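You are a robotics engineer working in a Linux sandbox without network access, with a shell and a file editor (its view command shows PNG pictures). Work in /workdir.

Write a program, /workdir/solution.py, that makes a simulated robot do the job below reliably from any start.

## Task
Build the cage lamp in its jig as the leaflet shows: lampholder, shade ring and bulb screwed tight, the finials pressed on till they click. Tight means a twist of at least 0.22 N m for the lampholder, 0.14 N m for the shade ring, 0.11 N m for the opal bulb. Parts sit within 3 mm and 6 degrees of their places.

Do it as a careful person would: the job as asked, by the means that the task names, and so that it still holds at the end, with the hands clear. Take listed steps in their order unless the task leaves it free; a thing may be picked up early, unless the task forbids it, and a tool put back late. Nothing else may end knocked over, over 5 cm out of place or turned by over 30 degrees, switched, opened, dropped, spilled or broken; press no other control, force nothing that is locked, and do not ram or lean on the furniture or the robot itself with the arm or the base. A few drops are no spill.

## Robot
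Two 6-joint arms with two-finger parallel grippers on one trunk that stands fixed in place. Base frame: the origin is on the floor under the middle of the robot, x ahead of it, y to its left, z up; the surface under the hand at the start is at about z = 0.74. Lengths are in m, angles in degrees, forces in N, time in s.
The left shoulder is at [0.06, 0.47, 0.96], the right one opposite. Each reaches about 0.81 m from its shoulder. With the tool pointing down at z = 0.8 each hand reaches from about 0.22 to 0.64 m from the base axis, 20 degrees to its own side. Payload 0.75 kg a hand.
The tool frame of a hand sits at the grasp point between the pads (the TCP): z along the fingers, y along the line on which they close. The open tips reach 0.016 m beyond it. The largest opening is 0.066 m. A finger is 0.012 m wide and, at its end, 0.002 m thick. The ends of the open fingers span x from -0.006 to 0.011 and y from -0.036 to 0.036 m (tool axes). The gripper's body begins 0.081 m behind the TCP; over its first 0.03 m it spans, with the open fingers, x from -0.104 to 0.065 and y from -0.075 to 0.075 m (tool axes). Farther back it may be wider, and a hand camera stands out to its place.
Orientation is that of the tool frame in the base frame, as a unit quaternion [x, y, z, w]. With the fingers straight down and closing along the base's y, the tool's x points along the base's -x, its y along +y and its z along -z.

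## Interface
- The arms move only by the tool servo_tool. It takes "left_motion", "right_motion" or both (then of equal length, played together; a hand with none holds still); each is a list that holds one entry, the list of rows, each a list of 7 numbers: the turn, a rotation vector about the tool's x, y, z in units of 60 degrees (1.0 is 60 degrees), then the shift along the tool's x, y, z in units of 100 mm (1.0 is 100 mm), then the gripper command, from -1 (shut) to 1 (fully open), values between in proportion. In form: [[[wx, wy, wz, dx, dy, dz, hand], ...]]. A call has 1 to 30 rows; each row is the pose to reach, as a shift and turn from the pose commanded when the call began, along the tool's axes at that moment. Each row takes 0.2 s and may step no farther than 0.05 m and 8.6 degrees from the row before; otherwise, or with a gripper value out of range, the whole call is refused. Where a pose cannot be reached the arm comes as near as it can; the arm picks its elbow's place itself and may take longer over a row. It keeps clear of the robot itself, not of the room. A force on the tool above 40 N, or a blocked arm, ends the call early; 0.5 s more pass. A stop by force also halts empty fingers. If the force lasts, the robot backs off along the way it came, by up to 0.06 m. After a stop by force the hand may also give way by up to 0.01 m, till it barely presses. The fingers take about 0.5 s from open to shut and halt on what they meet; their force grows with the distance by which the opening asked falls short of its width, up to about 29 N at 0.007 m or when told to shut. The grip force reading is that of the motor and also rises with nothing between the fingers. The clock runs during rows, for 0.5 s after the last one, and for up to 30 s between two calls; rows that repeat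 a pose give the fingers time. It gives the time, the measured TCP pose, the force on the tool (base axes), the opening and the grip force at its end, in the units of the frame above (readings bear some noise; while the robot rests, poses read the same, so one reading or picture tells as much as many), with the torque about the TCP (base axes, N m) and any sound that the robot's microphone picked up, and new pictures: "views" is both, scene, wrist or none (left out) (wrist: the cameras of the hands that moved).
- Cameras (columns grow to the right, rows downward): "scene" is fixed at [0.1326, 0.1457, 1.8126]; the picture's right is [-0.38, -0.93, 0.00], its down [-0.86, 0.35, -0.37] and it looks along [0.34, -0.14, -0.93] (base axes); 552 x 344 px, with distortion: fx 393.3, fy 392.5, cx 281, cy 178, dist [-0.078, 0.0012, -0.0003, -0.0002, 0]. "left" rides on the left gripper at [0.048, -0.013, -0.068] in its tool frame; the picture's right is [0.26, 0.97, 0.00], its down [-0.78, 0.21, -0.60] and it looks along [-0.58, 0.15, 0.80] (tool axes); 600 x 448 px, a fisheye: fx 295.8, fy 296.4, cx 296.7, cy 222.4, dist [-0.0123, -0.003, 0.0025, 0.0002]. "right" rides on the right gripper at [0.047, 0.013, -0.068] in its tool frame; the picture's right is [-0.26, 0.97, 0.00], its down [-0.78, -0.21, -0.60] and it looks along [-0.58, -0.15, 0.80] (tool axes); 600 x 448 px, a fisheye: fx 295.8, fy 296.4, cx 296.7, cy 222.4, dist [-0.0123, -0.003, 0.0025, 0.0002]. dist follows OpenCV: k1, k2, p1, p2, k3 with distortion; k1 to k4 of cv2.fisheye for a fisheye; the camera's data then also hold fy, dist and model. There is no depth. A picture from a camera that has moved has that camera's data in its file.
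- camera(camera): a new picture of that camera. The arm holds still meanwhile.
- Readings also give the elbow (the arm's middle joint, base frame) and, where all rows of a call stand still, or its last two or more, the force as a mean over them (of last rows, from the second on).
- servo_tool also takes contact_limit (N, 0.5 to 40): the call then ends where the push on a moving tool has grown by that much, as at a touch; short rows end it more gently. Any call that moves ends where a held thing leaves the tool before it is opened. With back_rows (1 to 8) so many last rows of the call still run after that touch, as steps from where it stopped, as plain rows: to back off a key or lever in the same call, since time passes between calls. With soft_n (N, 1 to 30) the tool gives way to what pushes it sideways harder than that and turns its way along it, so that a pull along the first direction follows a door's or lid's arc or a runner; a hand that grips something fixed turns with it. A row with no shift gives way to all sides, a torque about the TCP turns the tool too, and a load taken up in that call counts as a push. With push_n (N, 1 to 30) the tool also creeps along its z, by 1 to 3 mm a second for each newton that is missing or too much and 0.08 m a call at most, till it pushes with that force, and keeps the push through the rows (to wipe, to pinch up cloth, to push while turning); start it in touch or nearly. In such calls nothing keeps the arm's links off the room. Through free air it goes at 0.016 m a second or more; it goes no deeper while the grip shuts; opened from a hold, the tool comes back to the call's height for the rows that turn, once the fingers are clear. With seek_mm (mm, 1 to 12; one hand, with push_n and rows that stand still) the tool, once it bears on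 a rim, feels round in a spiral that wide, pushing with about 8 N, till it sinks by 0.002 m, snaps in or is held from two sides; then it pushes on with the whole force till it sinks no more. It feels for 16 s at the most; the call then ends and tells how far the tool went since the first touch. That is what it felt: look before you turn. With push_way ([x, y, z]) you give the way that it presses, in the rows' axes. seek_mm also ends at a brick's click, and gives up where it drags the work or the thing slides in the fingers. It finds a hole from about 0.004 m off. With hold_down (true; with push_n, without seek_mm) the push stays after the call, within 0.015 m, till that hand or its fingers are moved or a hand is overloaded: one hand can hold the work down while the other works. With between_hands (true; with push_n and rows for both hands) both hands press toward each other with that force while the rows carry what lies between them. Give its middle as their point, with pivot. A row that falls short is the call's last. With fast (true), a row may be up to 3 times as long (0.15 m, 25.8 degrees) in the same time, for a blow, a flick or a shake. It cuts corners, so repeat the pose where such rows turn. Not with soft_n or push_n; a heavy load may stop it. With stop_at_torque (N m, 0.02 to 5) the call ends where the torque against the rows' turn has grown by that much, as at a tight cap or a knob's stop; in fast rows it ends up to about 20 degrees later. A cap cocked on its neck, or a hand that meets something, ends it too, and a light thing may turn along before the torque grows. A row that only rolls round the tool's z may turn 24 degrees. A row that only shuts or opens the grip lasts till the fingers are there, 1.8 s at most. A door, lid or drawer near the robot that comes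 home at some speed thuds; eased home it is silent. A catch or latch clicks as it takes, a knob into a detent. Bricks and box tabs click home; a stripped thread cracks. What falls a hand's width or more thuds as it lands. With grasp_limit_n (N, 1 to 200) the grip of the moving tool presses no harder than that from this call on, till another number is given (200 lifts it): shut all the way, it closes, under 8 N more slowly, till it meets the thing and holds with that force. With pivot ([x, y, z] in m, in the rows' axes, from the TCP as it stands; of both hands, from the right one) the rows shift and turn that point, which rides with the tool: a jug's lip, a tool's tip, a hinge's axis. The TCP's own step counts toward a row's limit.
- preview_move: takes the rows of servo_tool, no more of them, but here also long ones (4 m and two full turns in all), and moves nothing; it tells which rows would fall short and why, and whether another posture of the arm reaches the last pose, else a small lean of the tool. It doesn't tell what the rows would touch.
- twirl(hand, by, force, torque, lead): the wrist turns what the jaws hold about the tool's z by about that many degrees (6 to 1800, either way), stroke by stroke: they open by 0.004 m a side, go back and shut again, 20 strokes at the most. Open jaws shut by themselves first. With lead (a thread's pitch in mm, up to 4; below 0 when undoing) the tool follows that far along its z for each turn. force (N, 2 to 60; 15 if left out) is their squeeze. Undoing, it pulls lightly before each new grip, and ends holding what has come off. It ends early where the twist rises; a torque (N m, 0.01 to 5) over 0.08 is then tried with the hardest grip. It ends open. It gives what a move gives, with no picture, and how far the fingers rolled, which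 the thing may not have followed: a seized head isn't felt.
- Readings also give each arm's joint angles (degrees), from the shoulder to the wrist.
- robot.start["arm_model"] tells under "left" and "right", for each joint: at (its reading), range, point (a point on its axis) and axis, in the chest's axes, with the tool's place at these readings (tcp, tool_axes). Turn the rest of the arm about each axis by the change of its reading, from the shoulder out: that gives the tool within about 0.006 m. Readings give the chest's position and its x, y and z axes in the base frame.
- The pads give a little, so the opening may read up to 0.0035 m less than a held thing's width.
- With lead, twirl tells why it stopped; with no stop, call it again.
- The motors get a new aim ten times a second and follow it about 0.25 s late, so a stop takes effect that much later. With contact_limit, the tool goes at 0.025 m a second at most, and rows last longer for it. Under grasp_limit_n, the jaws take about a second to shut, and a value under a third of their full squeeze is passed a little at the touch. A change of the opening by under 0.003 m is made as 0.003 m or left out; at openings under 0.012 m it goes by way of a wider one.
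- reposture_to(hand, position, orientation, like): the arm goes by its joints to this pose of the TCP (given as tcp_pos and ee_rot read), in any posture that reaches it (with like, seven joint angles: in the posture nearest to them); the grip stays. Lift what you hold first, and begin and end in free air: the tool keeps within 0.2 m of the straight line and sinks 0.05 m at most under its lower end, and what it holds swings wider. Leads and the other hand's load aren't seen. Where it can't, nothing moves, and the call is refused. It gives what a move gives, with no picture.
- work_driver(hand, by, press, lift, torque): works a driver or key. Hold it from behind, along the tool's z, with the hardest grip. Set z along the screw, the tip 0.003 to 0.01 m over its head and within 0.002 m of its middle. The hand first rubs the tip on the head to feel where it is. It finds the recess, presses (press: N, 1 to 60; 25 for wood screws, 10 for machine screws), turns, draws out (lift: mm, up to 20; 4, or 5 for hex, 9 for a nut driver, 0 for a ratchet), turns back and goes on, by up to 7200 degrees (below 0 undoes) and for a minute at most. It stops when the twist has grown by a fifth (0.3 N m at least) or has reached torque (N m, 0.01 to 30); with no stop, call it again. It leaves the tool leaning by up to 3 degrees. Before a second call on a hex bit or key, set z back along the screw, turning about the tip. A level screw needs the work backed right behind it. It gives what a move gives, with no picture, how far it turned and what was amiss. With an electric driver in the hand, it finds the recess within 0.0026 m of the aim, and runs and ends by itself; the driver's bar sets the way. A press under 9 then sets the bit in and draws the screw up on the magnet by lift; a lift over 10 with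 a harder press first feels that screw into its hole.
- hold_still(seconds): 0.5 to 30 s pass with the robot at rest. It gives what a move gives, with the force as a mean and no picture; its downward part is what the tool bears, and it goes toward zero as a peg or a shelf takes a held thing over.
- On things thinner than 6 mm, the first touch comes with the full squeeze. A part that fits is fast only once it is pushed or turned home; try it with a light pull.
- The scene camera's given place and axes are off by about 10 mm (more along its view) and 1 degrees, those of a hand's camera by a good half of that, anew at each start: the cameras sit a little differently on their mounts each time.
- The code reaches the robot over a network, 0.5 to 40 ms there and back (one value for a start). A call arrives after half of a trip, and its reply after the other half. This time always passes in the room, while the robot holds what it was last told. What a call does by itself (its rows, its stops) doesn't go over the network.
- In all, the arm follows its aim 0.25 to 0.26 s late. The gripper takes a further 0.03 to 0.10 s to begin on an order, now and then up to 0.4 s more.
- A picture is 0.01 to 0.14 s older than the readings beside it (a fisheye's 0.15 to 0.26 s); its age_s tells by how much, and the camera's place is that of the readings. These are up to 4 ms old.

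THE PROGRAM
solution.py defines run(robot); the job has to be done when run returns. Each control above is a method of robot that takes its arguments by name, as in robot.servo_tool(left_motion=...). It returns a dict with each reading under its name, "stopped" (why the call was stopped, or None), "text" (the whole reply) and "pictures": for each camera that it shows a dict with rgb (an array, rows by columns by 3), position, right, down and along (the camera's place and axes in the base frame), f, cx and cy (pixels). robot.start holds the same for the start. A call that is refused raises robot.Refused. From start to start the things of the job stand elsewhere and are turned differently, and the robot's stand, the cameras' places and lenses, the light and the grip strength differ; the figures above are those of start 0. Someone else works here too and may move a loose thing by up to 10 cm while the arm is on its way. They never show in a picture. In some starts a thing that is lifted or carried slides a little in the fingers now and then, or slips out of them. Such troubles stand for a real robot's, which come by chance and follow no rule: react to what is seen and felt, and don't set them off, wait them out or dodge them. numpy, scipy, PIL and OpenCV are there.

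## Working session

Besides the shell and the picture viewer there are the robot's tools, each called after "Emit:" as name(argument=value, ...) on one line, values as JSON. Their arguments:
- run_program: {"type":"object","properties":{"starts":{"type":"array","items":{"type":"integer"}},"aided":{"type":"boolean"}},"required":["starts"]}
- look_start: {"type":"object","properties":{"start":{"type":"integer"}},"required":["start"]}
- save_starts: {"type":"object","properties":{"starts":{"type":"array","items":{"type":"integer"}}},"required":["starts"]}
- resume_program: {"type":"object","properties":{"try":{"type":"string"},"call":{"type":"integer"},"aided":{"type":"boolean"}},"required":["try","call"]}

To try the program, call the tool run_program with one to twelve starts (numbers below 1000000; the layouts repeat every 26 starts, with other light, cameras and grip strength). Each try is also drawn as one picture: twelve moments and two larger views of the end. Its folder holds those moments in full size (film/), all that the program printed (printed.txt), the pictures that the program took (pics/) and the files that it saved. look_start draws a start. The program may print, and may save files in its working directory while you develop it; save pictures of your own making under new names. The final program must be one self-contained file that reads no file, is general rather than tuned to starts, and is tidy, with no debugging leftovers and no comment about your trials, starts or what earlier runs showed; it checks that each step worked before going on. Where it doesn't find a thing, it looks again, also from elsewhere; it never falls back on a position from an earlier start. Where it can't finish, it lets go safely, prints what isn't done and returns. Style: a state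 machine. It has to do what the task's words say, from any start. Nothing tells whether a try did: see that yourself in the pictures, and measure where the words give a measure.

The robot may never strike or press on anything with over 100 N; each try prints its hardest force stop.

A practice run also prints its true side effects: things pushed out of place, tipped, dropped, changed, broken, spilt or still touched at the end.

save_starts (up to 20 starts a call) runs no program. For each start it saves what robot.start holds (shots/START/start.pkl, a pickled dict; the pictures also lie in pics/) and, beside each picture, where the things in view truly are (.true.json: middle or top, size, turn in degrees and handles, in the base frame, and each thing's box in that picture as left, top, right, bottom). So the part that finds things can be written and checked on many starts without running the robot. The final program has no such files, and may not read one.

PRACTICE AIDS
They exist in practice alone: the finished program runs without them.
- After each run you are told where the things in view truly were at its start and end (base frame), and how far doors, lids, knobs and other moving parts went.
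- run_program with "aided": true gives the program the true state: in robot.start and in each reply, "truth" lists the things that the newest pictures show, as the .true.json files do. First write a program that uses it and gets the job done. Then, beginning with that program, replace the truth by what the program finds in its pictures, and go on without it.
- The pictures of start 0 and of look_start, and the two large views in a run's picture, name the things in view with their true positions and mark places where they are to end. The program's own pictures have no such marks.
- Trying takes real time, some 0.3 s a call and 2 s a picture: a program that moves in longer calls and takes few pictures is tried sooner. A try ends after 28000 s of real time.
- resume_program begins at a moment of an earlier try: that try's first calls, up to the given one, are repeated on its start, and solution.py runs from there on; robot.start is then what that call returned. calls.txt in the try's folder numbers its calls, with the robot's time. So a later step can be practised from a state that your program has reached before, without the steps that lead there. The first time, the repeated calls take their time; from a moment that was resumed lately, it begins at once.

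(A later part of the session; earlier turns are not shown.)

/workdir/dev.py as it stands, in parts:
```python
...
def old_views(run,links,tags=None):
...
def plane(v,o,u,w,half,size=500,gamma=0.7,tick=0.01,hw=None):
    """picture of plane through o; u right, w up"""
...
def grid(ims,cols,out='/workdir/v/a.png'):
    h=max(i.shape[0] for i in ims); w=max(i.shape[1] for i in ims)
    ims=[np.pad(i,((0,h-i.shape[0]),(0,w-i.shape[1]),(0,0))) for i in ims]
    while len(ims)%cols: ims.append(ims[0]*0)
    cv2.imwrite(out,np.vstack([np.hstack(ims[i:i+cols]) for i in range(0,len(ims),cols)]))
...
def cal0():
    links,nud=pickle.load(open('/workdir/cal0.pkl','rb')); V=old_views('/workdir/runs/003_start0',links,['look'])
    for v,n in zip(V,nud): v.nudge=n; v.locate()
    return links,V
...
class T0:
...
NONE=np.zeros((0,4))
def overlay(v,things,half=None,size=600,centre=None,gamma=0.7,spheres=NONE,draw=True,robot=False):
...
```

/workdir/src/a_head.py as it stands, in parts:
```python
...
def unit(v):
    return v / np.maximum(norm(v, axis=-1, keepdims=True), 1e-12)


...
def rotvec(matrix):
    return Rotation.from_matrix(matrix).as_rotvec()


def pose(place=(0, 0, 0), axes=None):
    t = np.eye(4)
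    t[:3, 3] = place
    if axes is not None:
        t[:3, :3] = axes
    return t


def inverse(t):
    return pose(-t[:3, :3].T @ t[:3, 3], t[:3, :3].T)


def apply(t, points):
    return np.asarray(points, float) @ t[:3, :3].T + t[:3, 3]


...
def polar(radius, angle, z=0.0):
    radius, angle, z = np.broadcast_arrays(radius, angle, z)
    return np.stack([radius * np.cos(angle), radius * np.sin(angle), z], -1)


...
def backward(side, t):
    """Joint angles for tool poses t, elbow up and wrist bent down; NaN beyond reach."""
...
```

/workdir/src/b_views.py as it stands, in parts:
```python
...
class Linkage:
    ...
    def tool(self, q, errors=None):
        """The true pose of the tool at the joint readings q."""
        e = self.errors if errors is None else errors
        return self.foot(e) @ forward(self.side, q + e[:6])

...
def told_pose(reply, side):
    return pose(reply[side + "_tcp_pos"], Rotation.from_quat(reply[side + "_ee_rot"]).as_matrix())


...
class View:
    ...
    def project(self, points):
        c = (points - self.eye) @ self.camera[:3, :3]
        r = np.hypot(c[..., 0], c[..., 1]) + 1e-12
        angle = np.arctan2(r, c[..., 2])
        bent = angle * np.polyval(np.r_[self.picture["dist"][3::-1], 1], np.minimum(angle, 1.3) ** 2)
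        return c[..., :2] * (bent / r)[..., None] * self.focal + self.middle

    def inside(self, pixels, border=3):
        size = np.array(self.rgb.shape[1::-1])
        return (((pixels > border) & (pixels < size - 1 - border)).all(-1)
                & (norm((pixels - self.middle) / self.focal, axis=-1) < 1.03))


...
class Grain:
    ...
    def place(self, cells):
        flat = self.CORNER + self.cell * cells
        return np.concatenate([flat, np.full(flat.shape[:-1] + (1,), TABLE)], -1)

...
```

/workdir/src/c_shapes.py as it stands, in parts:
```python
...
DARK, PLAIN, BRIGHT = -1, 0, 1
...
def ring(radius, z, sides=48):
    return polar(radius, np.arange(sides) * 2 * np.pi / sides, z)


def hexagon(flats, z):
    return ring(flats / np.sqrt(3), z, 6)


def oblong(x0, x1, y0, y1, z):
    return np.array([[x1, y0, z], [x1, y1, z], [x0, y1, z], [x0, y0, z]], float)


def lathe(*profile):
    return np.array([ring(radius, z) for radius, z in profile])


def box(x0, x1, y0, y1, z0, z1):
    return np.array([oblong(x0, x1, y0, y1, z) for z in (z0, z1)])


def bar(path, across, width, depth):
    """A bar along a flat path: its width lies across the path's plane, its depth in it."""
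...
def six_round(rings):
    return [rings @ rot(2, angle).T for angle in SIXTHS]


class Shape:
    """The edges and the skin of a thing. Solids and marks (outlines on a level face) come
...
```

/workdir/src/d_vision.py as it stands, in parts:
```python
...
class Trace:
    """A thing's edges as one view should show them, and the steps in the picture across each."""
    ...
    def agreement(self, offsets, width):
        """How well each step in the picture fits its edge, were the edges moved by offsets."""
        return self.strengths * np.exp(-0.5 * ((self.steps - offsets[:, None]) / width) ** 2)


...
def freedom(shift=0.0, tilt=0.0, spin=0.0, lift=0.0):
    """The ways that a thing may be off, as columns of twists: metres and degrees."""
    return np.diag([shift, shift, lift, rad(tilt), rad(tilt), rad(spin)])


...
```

View /workdir/v/a.png

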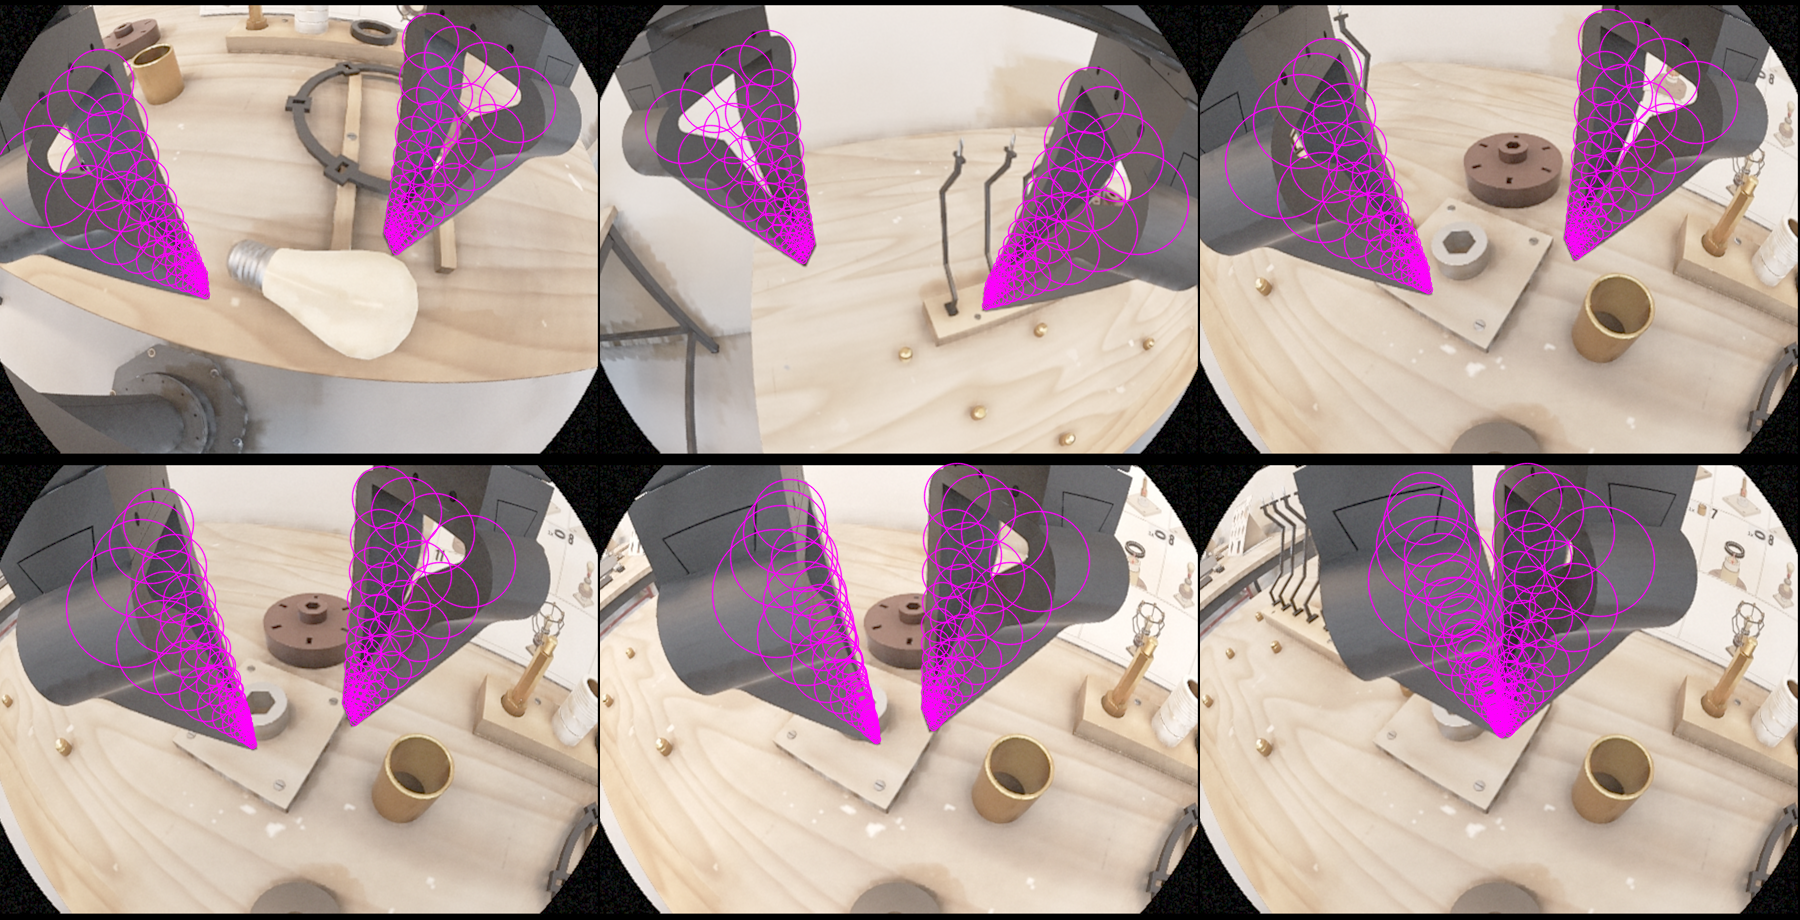

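```bash
cd /workdir; cat > t.py <<'E'
exec(open('dev.py').read())
links,V=cal0()
G=old_views('runs/005_start0',links,['grip'])
ims=[]
for v in G:
    o=v.o; q=backward('right',told_pose(o,'right')); t=links['right'].tool(q); e=apply(inverse(t),v.eye); print(e*1e3,o['right_width'])
    v.t=t; v.e=e
for i in (1,2,4,6,8,9):
    v=G[i]; t=v.t
    if abs(v.e[0])>abs(v.e[1]): ims.append(plane(v,apply(t,[0,0,-0.06]),t[:3,1],-t[:3,2],0.11,size=620,gamma=0.5))
    else: ims.append(plane(v,apply(t,[0,0,-0.06]),t[:3,0],-t[:3,2],0.11,size=620,gamma=0.5))
grid(ims,3)
E
python t.py
```

```text
[-121.92  277.4   -66.66] 0.0659
[-280.56  110.66  -63.17] 0.0659
[-276.61 -119.14  -62.37] 0.0659
[-110.09 -279.61  -61.88] 0.0659
[105.75 280.3  -61.95] 0.033
[273.9  121.33 -60.63] 0.033
[ 280.2  -106.23  -60.67] 0.033
[ 38.92 262.26 -12.75] 0.0659
[-262.01   39.45  -13.32] 0.0659
[-261.72   38.37  -12.39] 0.0
```

View /workdir/v/a.png

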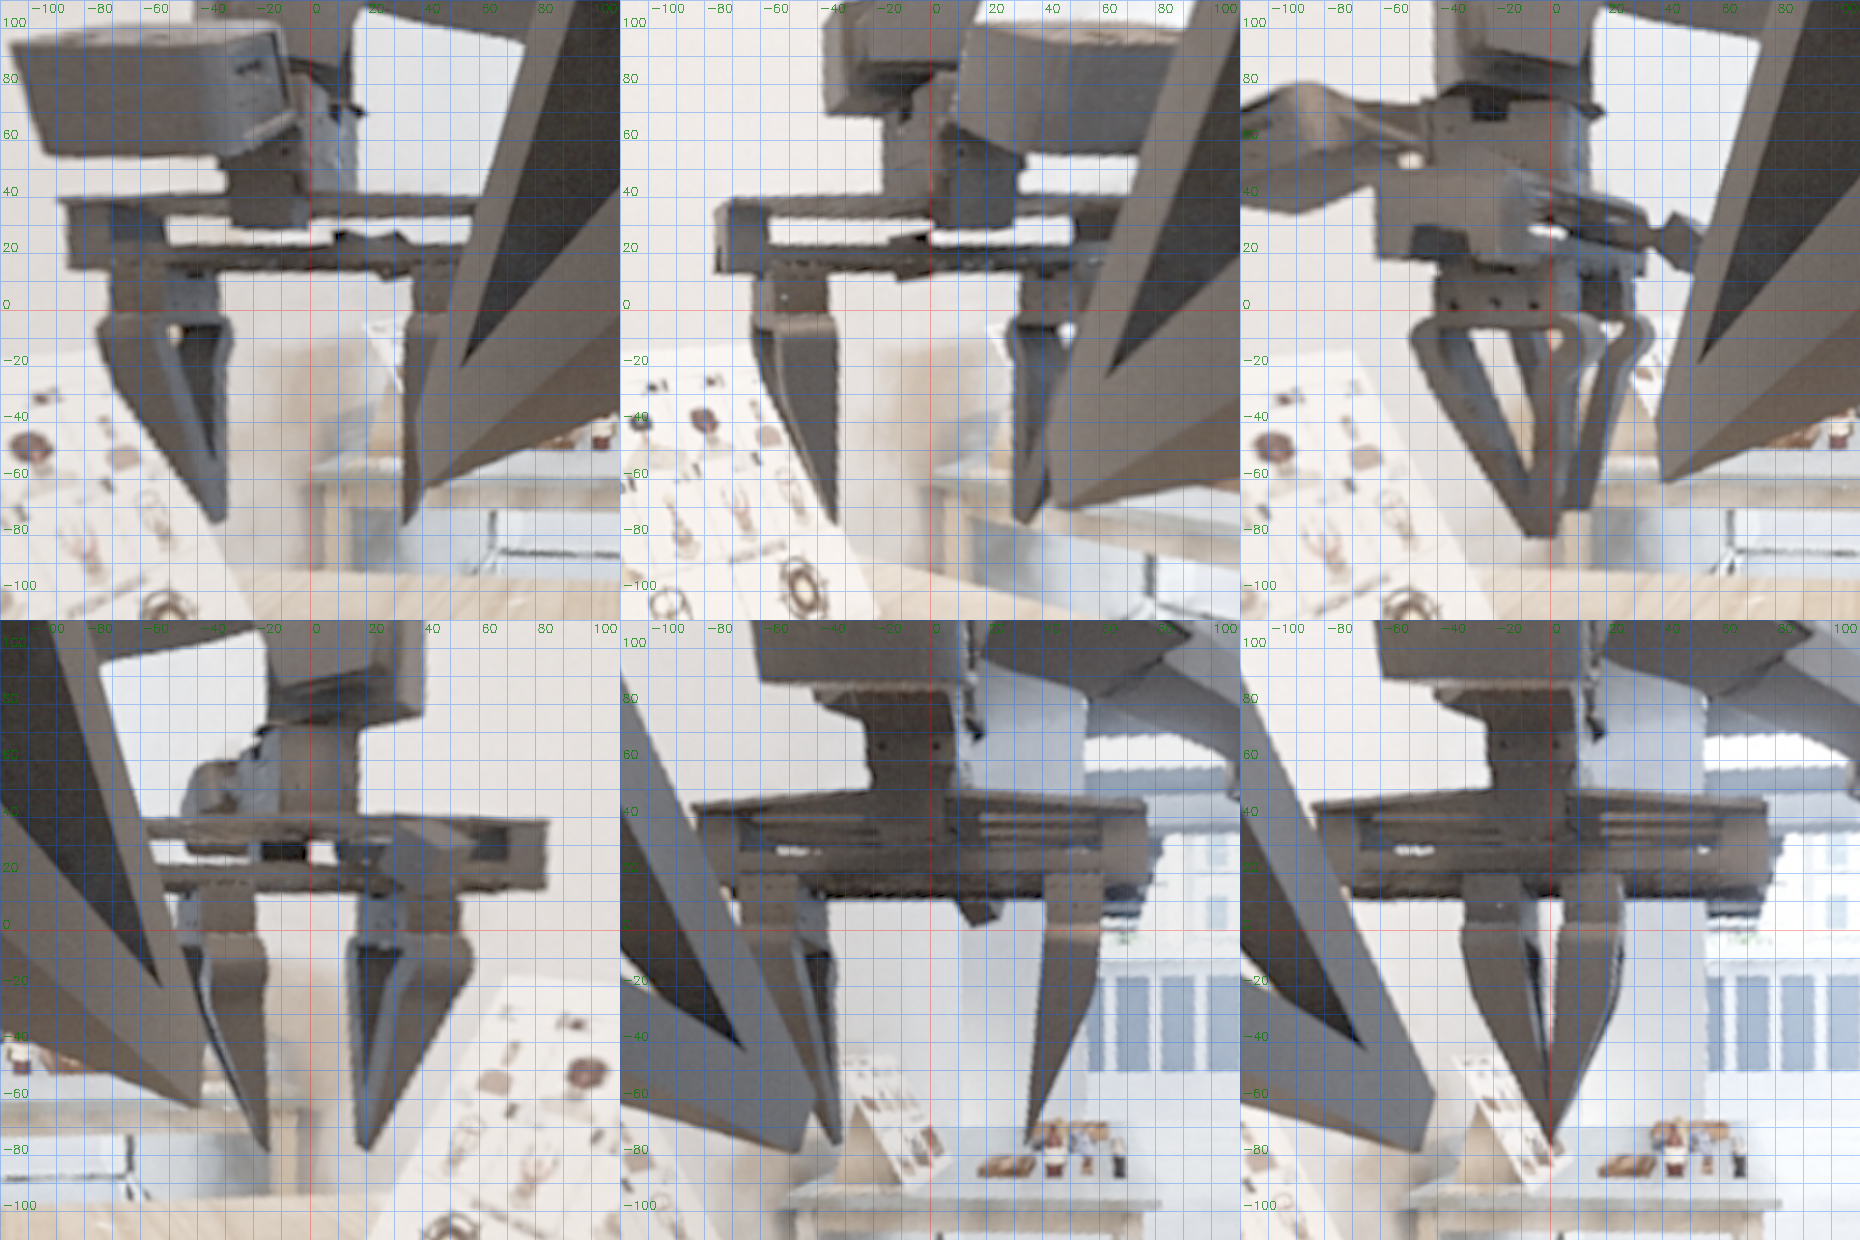

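```bash
cd /workdir; cat >> src/c_shapes.py <<'E'


def balls(x0, x1, y0, y1, z0, z1, radius):
    """Spheres that fill a box, as rows of centre and radius in metres."""
    lines = [np.linspace(a + 0.7 * radius, b - 0.7 * radius, int(np.ceil((b - a) / (1.4 * radius))))
             if b - a > 2 * radius else [(a + b) / 2] for a, b in ((x0, x1), (y0, y1), (z0, z1))]
    centres = np.stack(np.meshgrid(*lines), -1).reshape(-1, 3)
    return np.c_[centres, np.full(len(centres), radius)] / 1000


def finger_balls():
    rows, z = [], 15.0
    while z > -75:
        x0, x1, y0, y1 = (np.interp(-z, [-16, 0, 40, 55], column) for column in
                          ([-2, -7, -26, -33], [8, 13, 24, 27], [0, 0, 2, 3], [2.5, 8, 27, 29]))
        radius = max((y1 - y0) / 2, 1.5)
        rows.append(balls(x0, x1, y0, y1, z, z, radius))
        z -= 1.3 * radius
    return np.vstack(rows)


FINGER = finger_balls()
PALM = np.vstack([balls(-38, 20, -80, 80, -103, -75, 15), balls(-35, 25, -28, 28, -140, -100, 30),
                  balls(-104, -45, -38, 38, -152, -97, 25), balls(28, 70, -30, 30, -108, -62, 17),
                  balls(-35, 35, -35, 35, -245, -130, 42)])


def hand_balls(opening):
    finger = FINGER + [0, opening / 2, 0, 0]
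    return np.vstack([finger, finger * [1, -1, 1, 1], PALM])


def placed(t, spheres):
    return np.c_[apply(t, spheres[:, :3]), spheres[:, 3]]
E
cat > shapes_try.py <<'E'
def jig(a=58,h=10,r=22,H=30,f=22.8,s=43,sr=4):
    return Shape([(box(-a,a,-a,a,0,h),PLAIN),(lathe((r,h),(r,H)),BRIGHT)],[(hexagon(f,H),DARK)]+[(ring(sr,h,12)+[x*s,y*s,0],PLAIN) for x in(-1,1) for y in (-1,1)])
def grip(F=22,h=24,f=14,H=84,r=5,T=98):
    return Shape([(np.array([hexagon(F,0),hexagon(F,h)]),DARK),(np.array([hexagon(f,h),hexagon(f,H)]),DARK),(lathe((r,H),(r,T)),DARK)],spacing=1.5)
def collar(r=27,h=16,i=8.4): return Shape([(lathe((r,0),(r,h)),DARK)],[(ring(i,h,24),PLAIN)])
def hub(r=52,h=26,b=15,H=40,f=14.3,s0=35,s1=45,w=2.65):
    return Shape([(lathe((r,0),(r,h)),DARK),(lathe((b,h),(b,H)),PLAIN)],[(hexagon(f,H),DARK)]+[(o@rot(2,rad(30)).T,DARK) for o in six_round(oblong(s0,s1,-w,w,h))])
def holder(r=19,h=56,i=13.5): return Shape([(lathe((r,0),(r,h)),BRIGHT)],[(ring(i,h,32),DARK)])
def sleeve(r=22,h=50,i=20): return Shape([(lathe((r,0),(r,h)),DARK)],[(ring(i,h),PLAIN)])
def sring(r=27,h=12,i=19): return Shape([(lathe((r,0),(r,h)),DARK)],[(ring(i,h),PLAIN)])
def finial(r=7.5,h=11,t=3,H=16): return Shape([(lathe((r,0),(r,h),(t,H)),DARK)],spacing=1)
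def hoop(r=76,w=9,h=5,e0=66,e1=87,ew=9,s0=71,s1=81,sw=3):
    a=np.linspace(ew/r,rad(60)-ew/r,8)
    return Shape([(b,DARK) for b in six_round(bar(polar(r,a,h/2),UP,h,w))+six_round(box(e0,e1,-ew,ew,0,h))],[(o,BRIGHT) for o in six_round(oblong(s0,s1,-sw,sw,h))])
def bulb(b=13,bh=24,n=15,r1=17,z1=40,r2=25,z2=66,R=27,zc=77):
    a=rad(np.arange(0,81,16))
    return Shape([(lathe((b,0),(b,bh)),PLAIN),(lathe((n,bh),(r1,z1),(r2,z2),*zip(R*np.cos(a),zc+R*np.sin(a))),BRIGHT)])
def rib(w=6,d=4.5,z1=25,x2=34,z2=43,x3=70,z3=112,x4=49,z4=149,z5=162,c=9,ch=4,cw=6,tc=8.5,tw=5,th=4,p=1.5,P=181):
    path=[(0,0,ch),(0,0,z1),(x2,0,z2),(x3,0,z3),(x4,0,z4),(x4,0,z5)]
    return Shape([(bar(path,(0,1,0),w,d),DARK),(box(-c,c,-cw,cw,0,ch),DARK),(box(x4-tc,x4+tc,-tw,tw,z5,z5+th),DARK),(lathe((p,z5+th),(p,P-5),(0.2,P))+[x4,0,0],PLAIN)])
def tune(make,place,ways,views,names,rounds=2,spheres=NONE,start={},step0=0.8):
    import inspect
    P={k:v.default for k,v in inspect.signature(make).parameters.items()}; P.update(start)
    t=T0(make(**P),place)
    def score(P,place):
        th=T0(make(**P),place); a=np.concatenate([(lambda tr:tr.agreement(np.zeros(len(tr.points)),1.0).max(1,initial=0))(Trace(v,th,place,spheres,4,500)) for v in views]); return a.mean()
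    for r in range(rounds):
        f=Fit([(t,ways)],views,lambda t:spheres); t.place=f.places[0]
        for k in names:
            d=step0/(r+1)*np.arange(-2,3); s=np.array([score({**P,k:P[k]+x},t.place) for x in d]); i=s.argmax()
            P[k]=round(P[k]+(d[i] if i in(0,4) else d[i]+(d[1]-d[0])*(s[i+1]-s[i-1])/(4*s[i]-2*s[i-1]-2*s[i+1]+1e-9)),2)
        t.shape=make(**P)
    f=Fit([(t,ways)],views,lambda t:spheres); t.place=f.places[0]
    print(make.__name__,{k:float(P[k]) for k in names},'at',t.place[:3,3]*1e3,np.degrees(rotvec(t.place[:3,:3])),'support %.2f'%f.support[0],f.seen,f.doubt[0]*1e3)
    return t
E
cat > t.py <<'E'
exec(open('dev.py').read()); exec(open('shapes_try.py').read())
links,V=cal0()
for v in V: v.robot=placed(v.tool,hand_balls(v.width))
ims=[]
def show(t,vs):
    for i in vs: ims.append(overlay(V[i],[t],size=450))
t0=time.time()
t=tune(jig,pose([.475,-.045,.74]),freedom(.004,0,1),[V[i] for i in (5,7,9,11)],'a h r H f s'.split()); show(t,(5,7,9))
t=tune(hub,pose([.595,-.023,.74],rot(2,rad(-7))),freedom(.004,0,15),[V[i] for i in (0,7,9,10)],'r h b H f s0 s1 w'.split()); show(t,(7,9,0))
t=tune(grip,pose([.575,-.239,.744]),freedom(.003,1,4),[V[i] for i in (0,1,6)],'F h f H r T'.split()); show(t,(0,1,6))
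t=tune(holder,pose([.574,-.304,.764]),freedom(.004),[V[i] for i in (0,1,2)],'r h i'.split()); show(t,(0,1,2))
print(time.time()-t0)
grid(ims,4)
E
python t.py
```

```text
jig {'a': 57.72, 'h': 9.65, 'r': 22.25, 'H': 27.6, 'f': 21.09, 's': 42.04} at [474.64 -45.98 740.  ] [0.   0.   0.43] support 0.38 [219] [0.39 0.48 0.   0.   0.   3.19]
hub {'r': 51.99, 'h': 25.95, 'b': 14.43, 'H': 40.13, 'f': 13.86, 's0': 34.98, 's1': 45.08, 'w': 2.61} at [595.49 -22.84 740.  ] [ 0.    0.   -6.89] support 0.92 [362] [0.4  0.41 0.   0.   0.   4.82]
grip {'F': 23.73, 'h': 26.13, 'f': 12.04, 'H': 82.78, 'r': 2.6, 'T': 95.6} at [ 577.75 -238.    744.21] [-0.26  5.35  0.67] support 0.42 [198] [ 0.61  0.48  0.    6.61 14.1  26.69]
holder {'r': 19.21, 'h': 55.02, 'i': 13.41} at [ 578.32 -303.75  764.  ] [0. 0. 0.] support 0.80 [93] [0.55 0.54 0.   0.   0.   0.  ]
11.98377251625061
```

View /workdir/v/a.png

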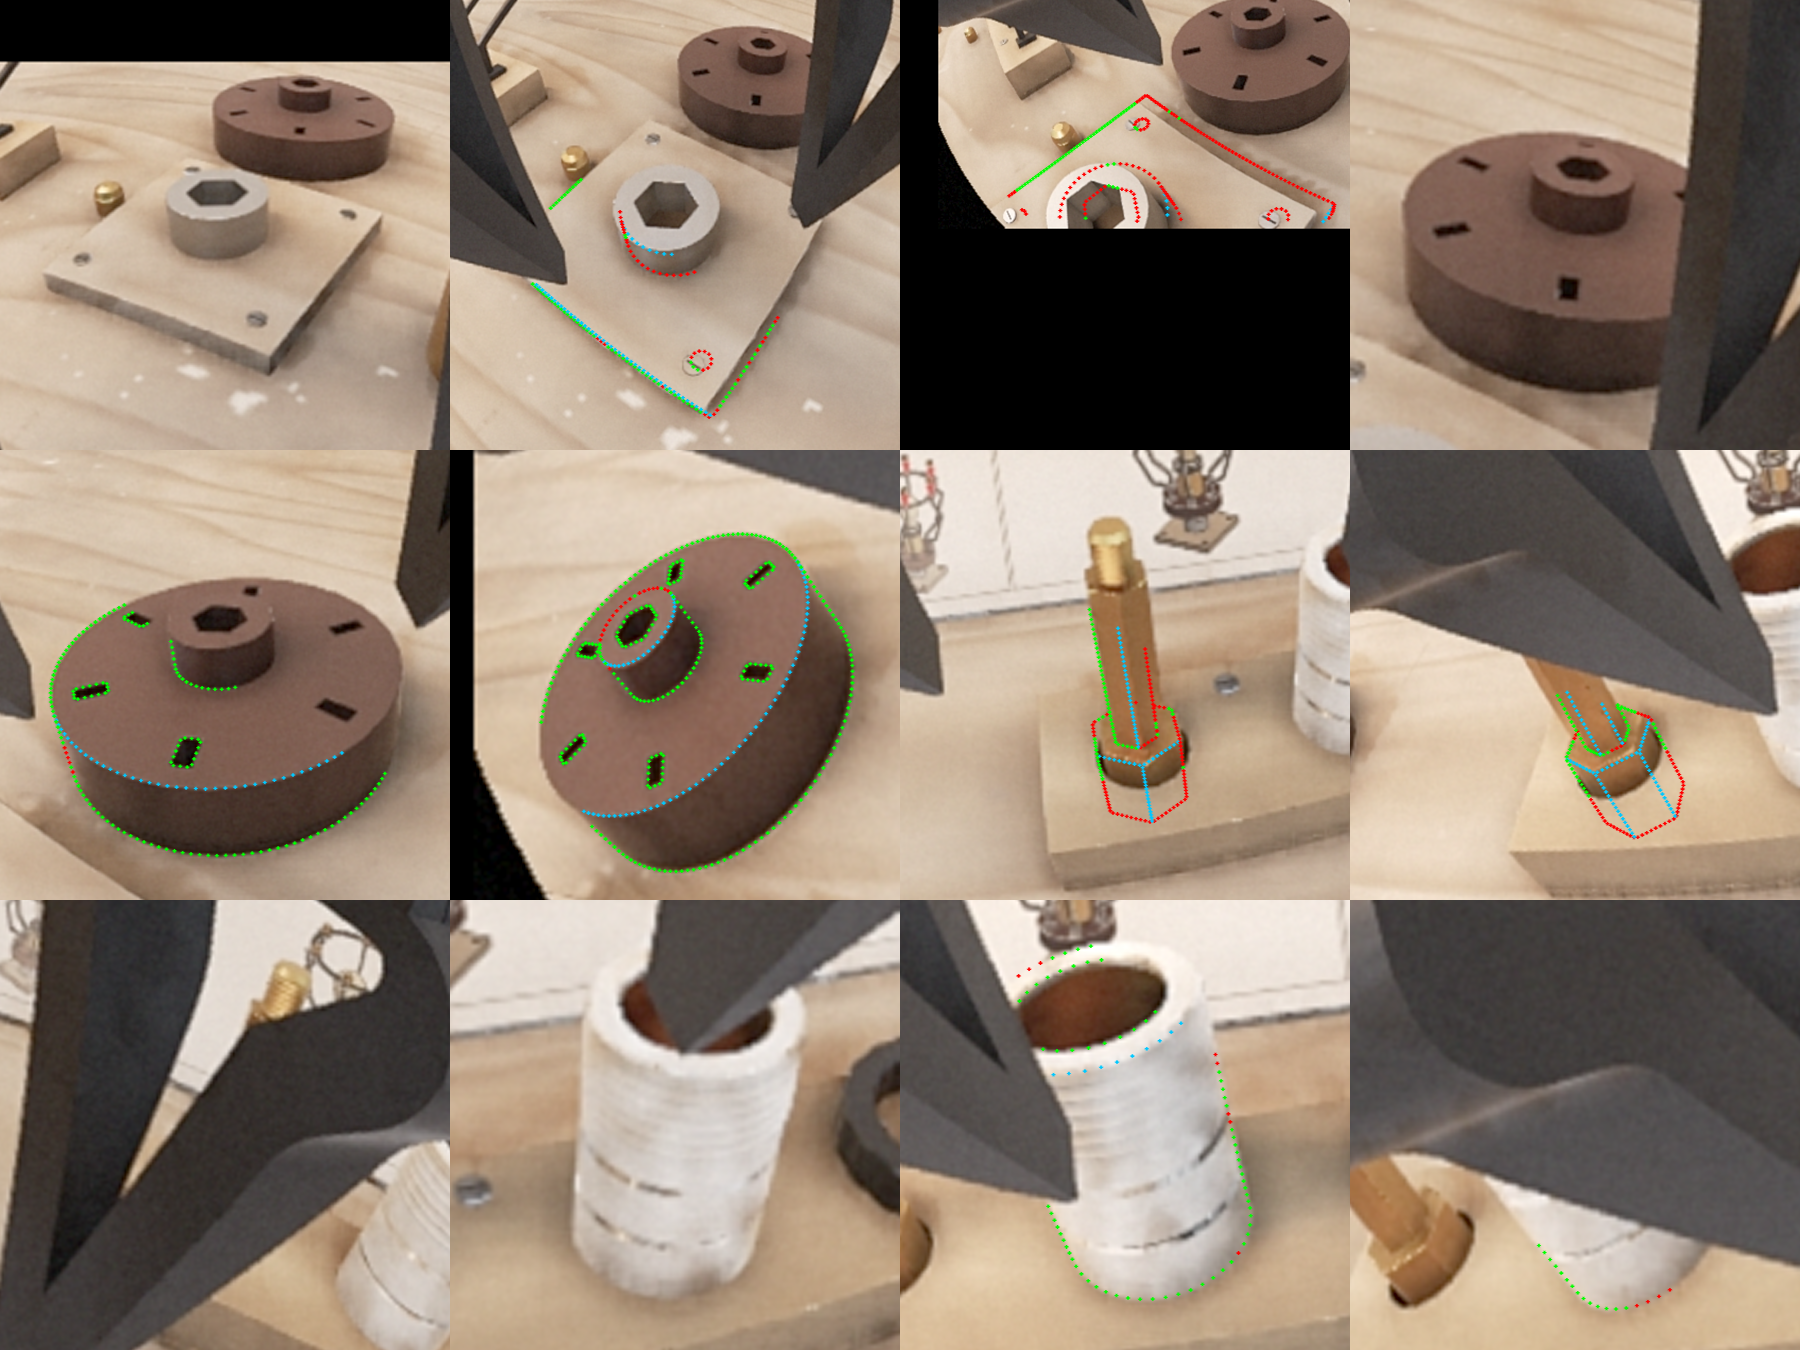

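```bash
cd /workdir; cat > t.py <<'E'
exec(open('dev.py').read()); exec(open('shapes_try.py').read())
links,V=cal0()
W=old_views('runs/004_start0',links,['cal'])
for v in V+W: v.robot=placed(v.tool,hand_balls(v.width)[:-len(PALM)])
ims=[]
def near(make,place,n=8,far=0.3,spheres=NONE,pool=V+W):
    t=T0(make(),place); c=apply(place,t.shape.middle); out=[]
    for i,v in enumerate(pool):
        d=norm(v.eye-c)
        if d>far or i==8 or not v.inside(v.project(c),25): continue
        k=len(Trace(v,t,place,spheres,4,200).points); out.append((k/d**1.5,i))
    idx=[i for _,i in sorted(out)[::-1][:n]]; print(idx); return [pool[i] for i in idx]
def do(make,place,ways,names,spheres=NONE,n=8,show=4,**k):
    vs=near(make,place,n,spheres=spheres); t=tune(make,place,ways,vs,names.split(),3,spheres,**k)
    for v in vs[:show]: ims.append(overlay(v,[t],size=450,spheres=spheres))
    return t
E
cp t.py tt.py; cat >> t.py <<'E'
rk=Shape([(box(-28,28,-120,120,0,24),PLAIN)]); RK=np.c_[rk.beads+[.575,-.33,.74],np.full(len(rk.beads),BEAD)]
do(jig,pose([.475,-.045,.74]),freedom(.004,0,1),'a h r H f s sr',start=dict(h=12,H=34,s=45))
do(grip,pose([.575,-.239,.744]),freedom(.003,1,4),'F h f H r T',RK)
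do(holder,pose([.574,-.304,.764]),freedom(.004),'r h i')
grid(ims,4)
E
python t.py
```

```text
[7, 87, 5, 11, 54, 38, 25, 45]
jig {'a': 57.45, 'h': 10.85, 'r': 22.58, 'H': 31.07, 'f': 20.74, 's': 43.79, 'sr': 1.07} at [473.65 -47.08 740.  ] [0.   0.   0.47] support 0.48 [1679] [0.23 0.22 0.   0.   0.   1.35]
[0, 24, 49, 46, 44, 50, 21, 55]
grip {'F': 23.9, 'h': 26.44, 'f': 13.8, 'H': 83.16, 'r': 4.99, 'T': 96.94} at [ 578.91 -239.04  744.01] [-0.05 -0.95  0.89] support 0.68 [1142] [ 0.27  0.22  0.    1.56  2.45 11.24]
[1, 0, 50, 20, 49, 46, 55, 30]
holder {'r': 18.99, 'h': 55.35, 'i': 13.34} at [ 577.56 -304.24  764.  ] [0. 0. 0.] support 0.84 [1025] [0.26 0.23 0.   0.   0.   0.  ]
```

View /workdir/v/a.png

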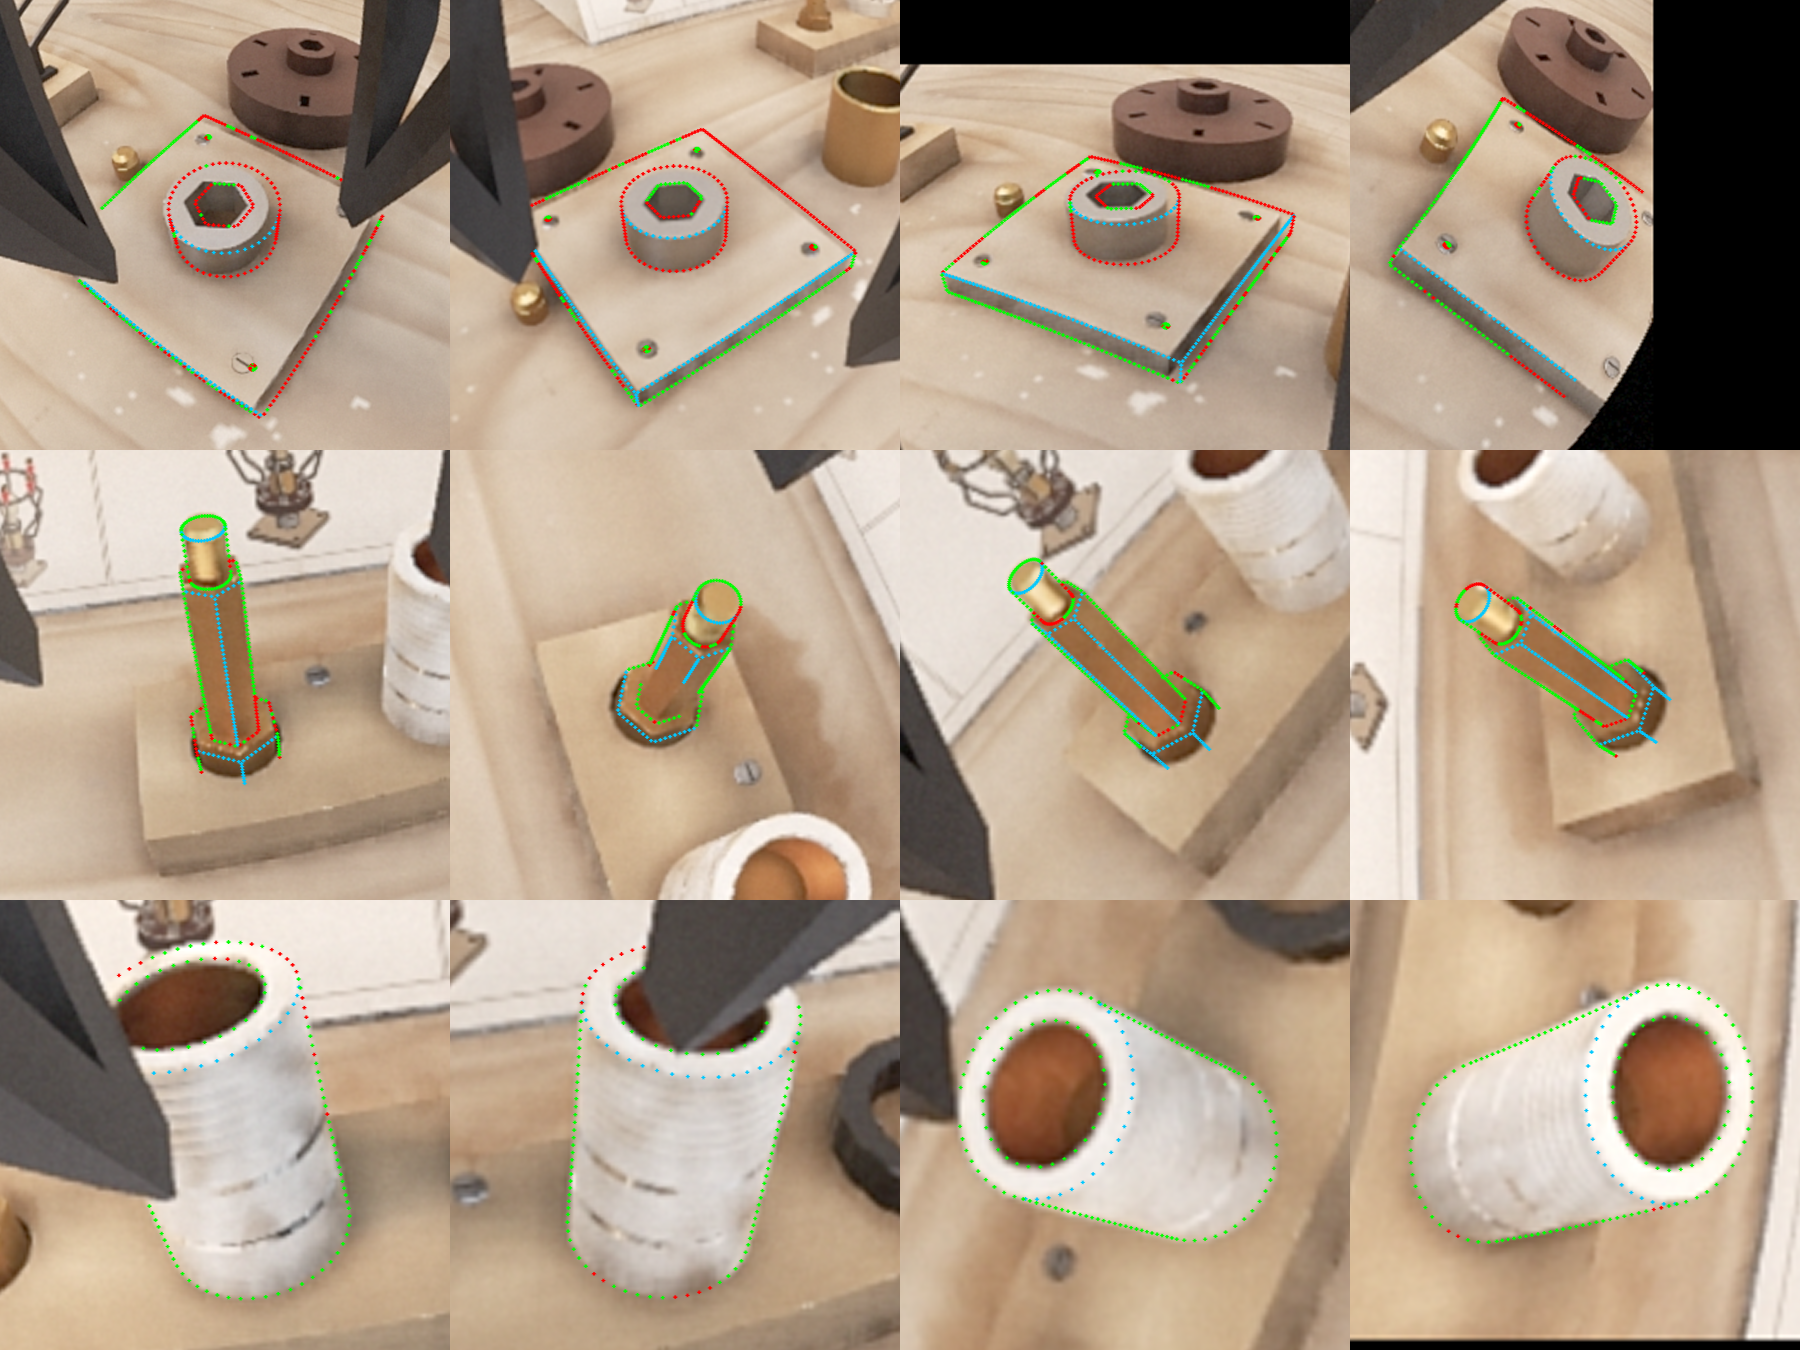

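```bash
cd /workdir; sed -i 's/(lathe((r,h),(r,H)),BRIGHT)\],\[(hexagon(f,H)/(lathe((r,h),(r,H)),PLAIN)],[(hexagon(f,H)/' shapes_try.py; cp tt.py t.py; cat >> t.py <<'E'
do(jig,pose([.4755,-.044,.74]),freedom(.002,0,1),'a h r H f s sr',start=dict(a=55,h=11,H=30,s=43,r=21,f=22.6),show=3)
do(collar,pose([.353,-.145,.74]),freedom(.004),'r h i',show=2)
do(sring,pose([.578,-.376,.764]),freedom(.004),'r h i',show=2)
t=tune(sleeve,pose([.466,-.166,.74]),freedom(.004),[V[6],V[4]]+near(sleeve,pose([.466,-.166,.74]),5,pool=W),'r h i'.split()); ims.append(overlay(V[6],[t],size=450))
do(finial,pose([.340,.115,.74]),freedom(.004),'r h t H',show=2)
do(hoop,pose([.441,-.392,.752],rot(2,rad(2))),freedom(.004,0,3,.001),'r w h e0 e1 ew s0 s1 sw',show=2)
grid(ims,4)
E
python t.py
```

```text
[7, 87, 5, 11, 54, 38, 25, 16]
jig {'a': 54.66, 'h': 11.76, 'r': 20.95, 'H': 32.93, 'f': 22.6, 's': 42.28, 'sr': 4.1} at [470.87 -44.88 740.  ] [0.   0.   0.54] support 0.79 [1627] [0.23 0.22 0.   0.   0.   1.22]
[5, 6, 41, 35, 46, 38, 33, 32]
collar {'r': 26.76, 'h': 16.03, 'i': 8.33} at [ 354.   -144.65  740.  ] [0. 0. 0.] support 0.83 [984] [0.22 0.22 0.   0.   0.   0.  ]
[1, 3, 0, 26, 50, 2, 56, 17]
sring {'r': 26.9, 'h': 11.21, 'i': 19.42} at [ 578.15 -375.98  764.  ] [0. 0. 0.] support 0.89 [1035] [0.25 0.22 0.   0.   0.   0.  ]
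[32, 4, 24, 70, 29]
sleeve {'r': 22.06, 'h': 49.08, 'i': 19.58} at [ 466.9  -166.07  740.  ] [0. 0. 0.] support 0.79 [930] [0.25 0.25 0.   0.   0.   0.  ]
[16, 15, 11, 88, 10, 91, 40, 89]
finial {'r': 7.42, 'h': 10.73, 't': 3.0, 'H': 16.82} at [339.31 114.51 740.  ] [0. 0. 0.] support 0.71 [525] [0.23 0.26 0.   0.   0.   0.  ]
[3, 17, 26, 30, 18, 50, 28, 29]
hoop {'r': 76.18, 'w': 9.35, 'h': 3.97, 'e0': 68.93, 'e1': 85.39, 'ew': 6.07, 's0': 71.67, 's1': 80.48, 'sw': 4.22} at [ 440.31 -391.63  754.28] [ 0.    0.   -0.49] support 0.46 [1471] [0.22 0.22 0.25 0.   0.   2.29]
```

View /workdir/v/a.png

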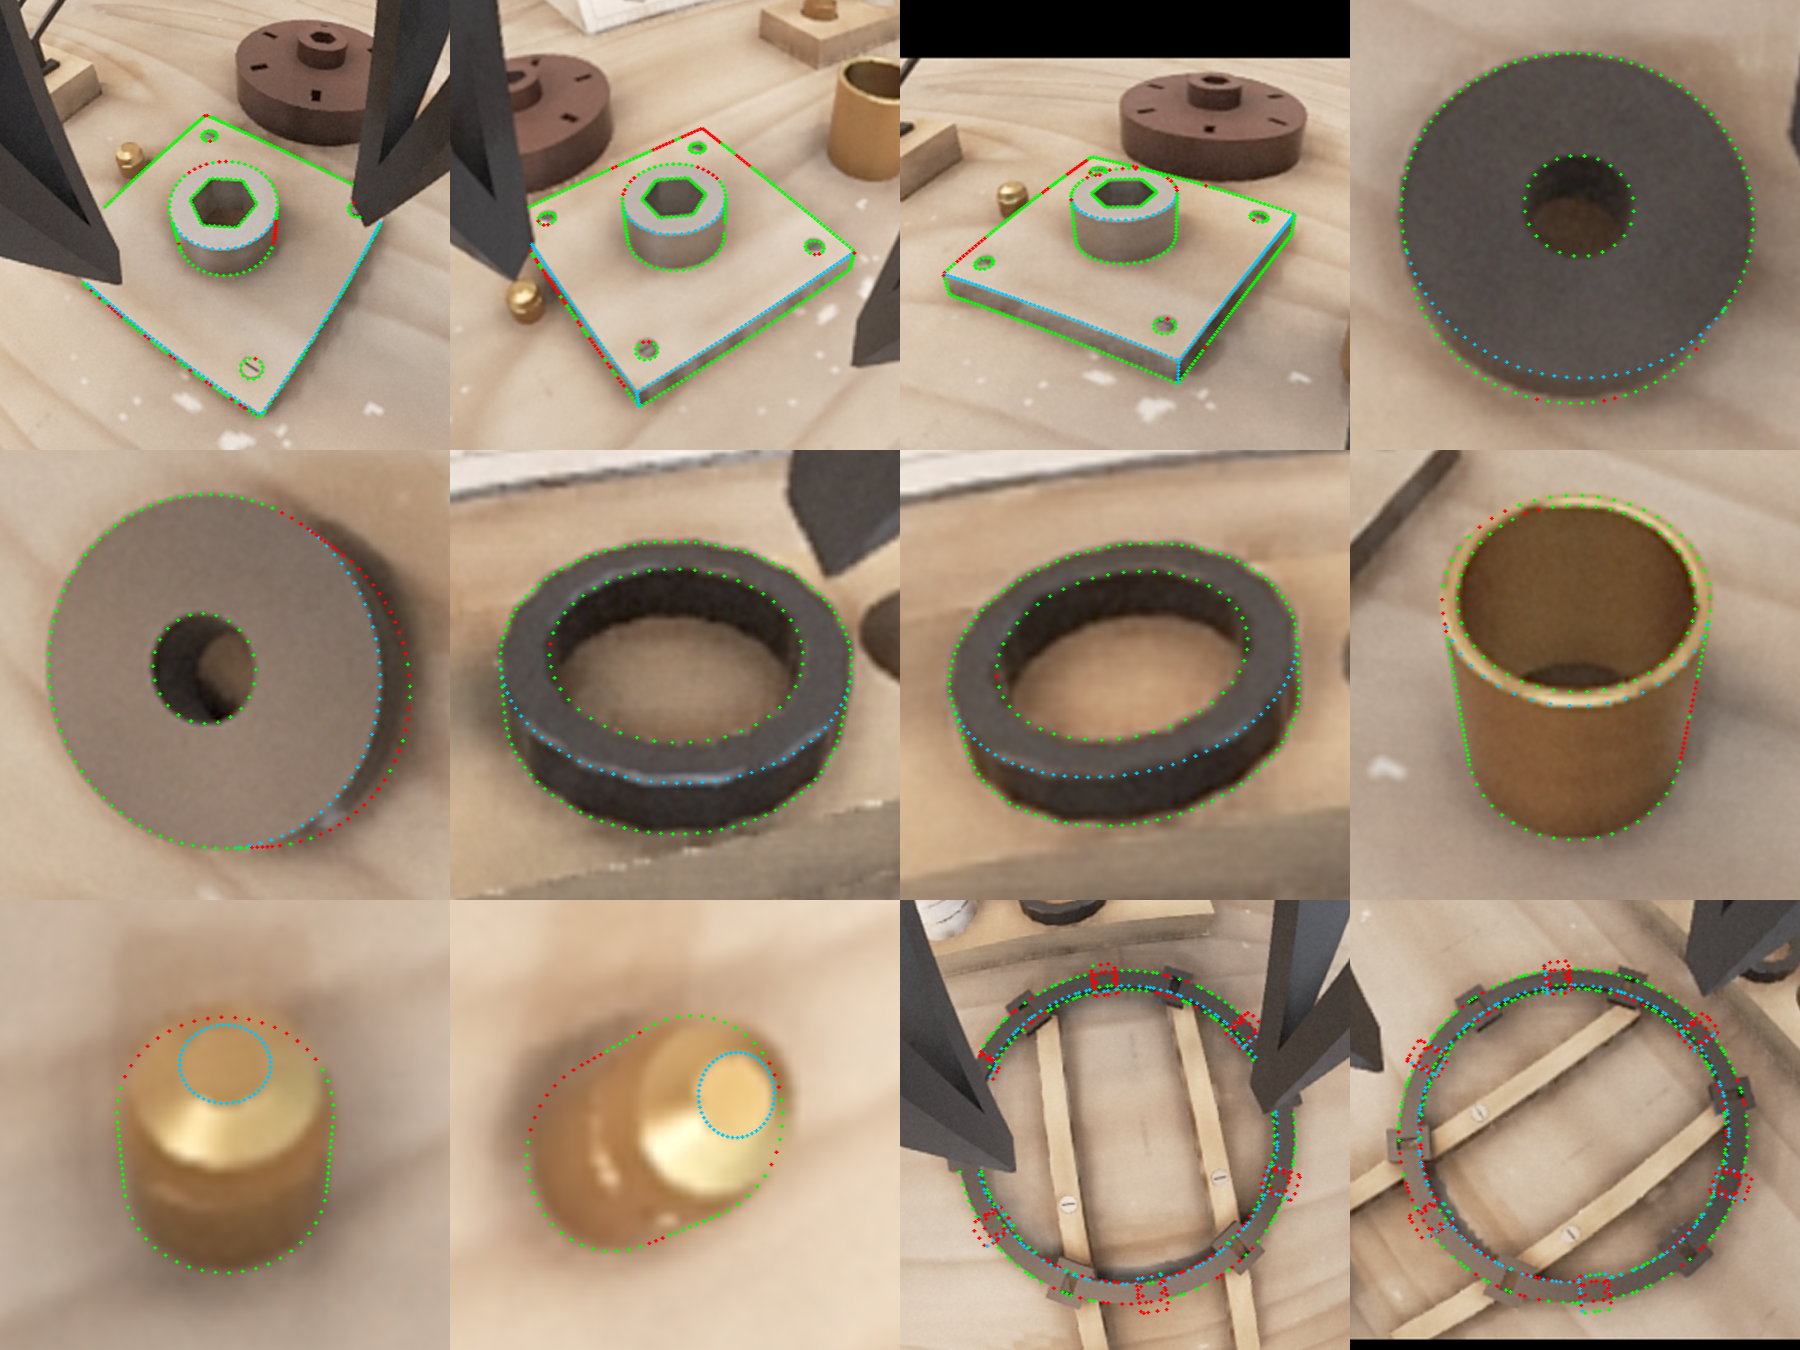

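```bash
cd /workdir; cp tt.py t.py; cat >> t.py <<'E'
hp=pose([.4403,-.3916,.752],rot(2,rad(32)))
t=do(hoop,hp,freedom(.002,0,3,.001),'r w h e0 e1 ew s0 s1 sw',show=0)
for v in near(hoop,hp,2): ims.append(overlay(v,[t],size=600))
ims.append(overlay(V[1],[t],size=600,half=50,centre=apply(t.place,polar(.076,rad(-60)))))
ax=rot(2,rad(76+180))@rot(1,rad(80))
bp=pose([.288,-.352,.762],ax)@pose([0,0,-.052])
vs=near(bulb,bp,8); t=tune(bulb,bp,freedom(.005,5,10,.003),vs,'b bh n r1 r2 z2 R zc'.split(),3,step0=1.5)
for v in vs[:2]: ims.append(overlay(v,[t],size=600))
b=t.place; v=vs[0]; w=unit(np.cross(b[:3,2],v.eye-b[:3,3])); ims.append(plane(v,apply(b,[0,0,.052]),w,b[:3,2],0.06,size=600))
grid(ims,3)
E
python t.py
```

```text
[3, 17, 26, 30, 18, 50, 28, 29]
hoop {'r': 76.36, 'w': 9.27, 'h': 3.98, 'e0': 66.09, 'e1': 86.8, 'ew': 8.22, 's0': 73.58, 's1': 78.44, 'sw': 1.05} at [ 440.43 -391.68  753.37] [ 0.   0.  32.2] support 0.68 [1461] [0.22 0.22 0.24 0.   0.   1.08]
[3, 17]
[4, 18, 17, 51, 19, 48, 20, 28]
bulb {'b': 12.72, 'bh': 25.15, 'n': 14.31, 'r1': 17.24, 'r2': 25.62, 'z2': 65.99, 'R': 27.38, 'zc': 76.11} at [ 299.21 -303.82  750.42] [ 71.5   50.06 -80.05] support 0.81 [1337] [ 0.23  0.22  0.32 12.05 46.81 10.16]
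```

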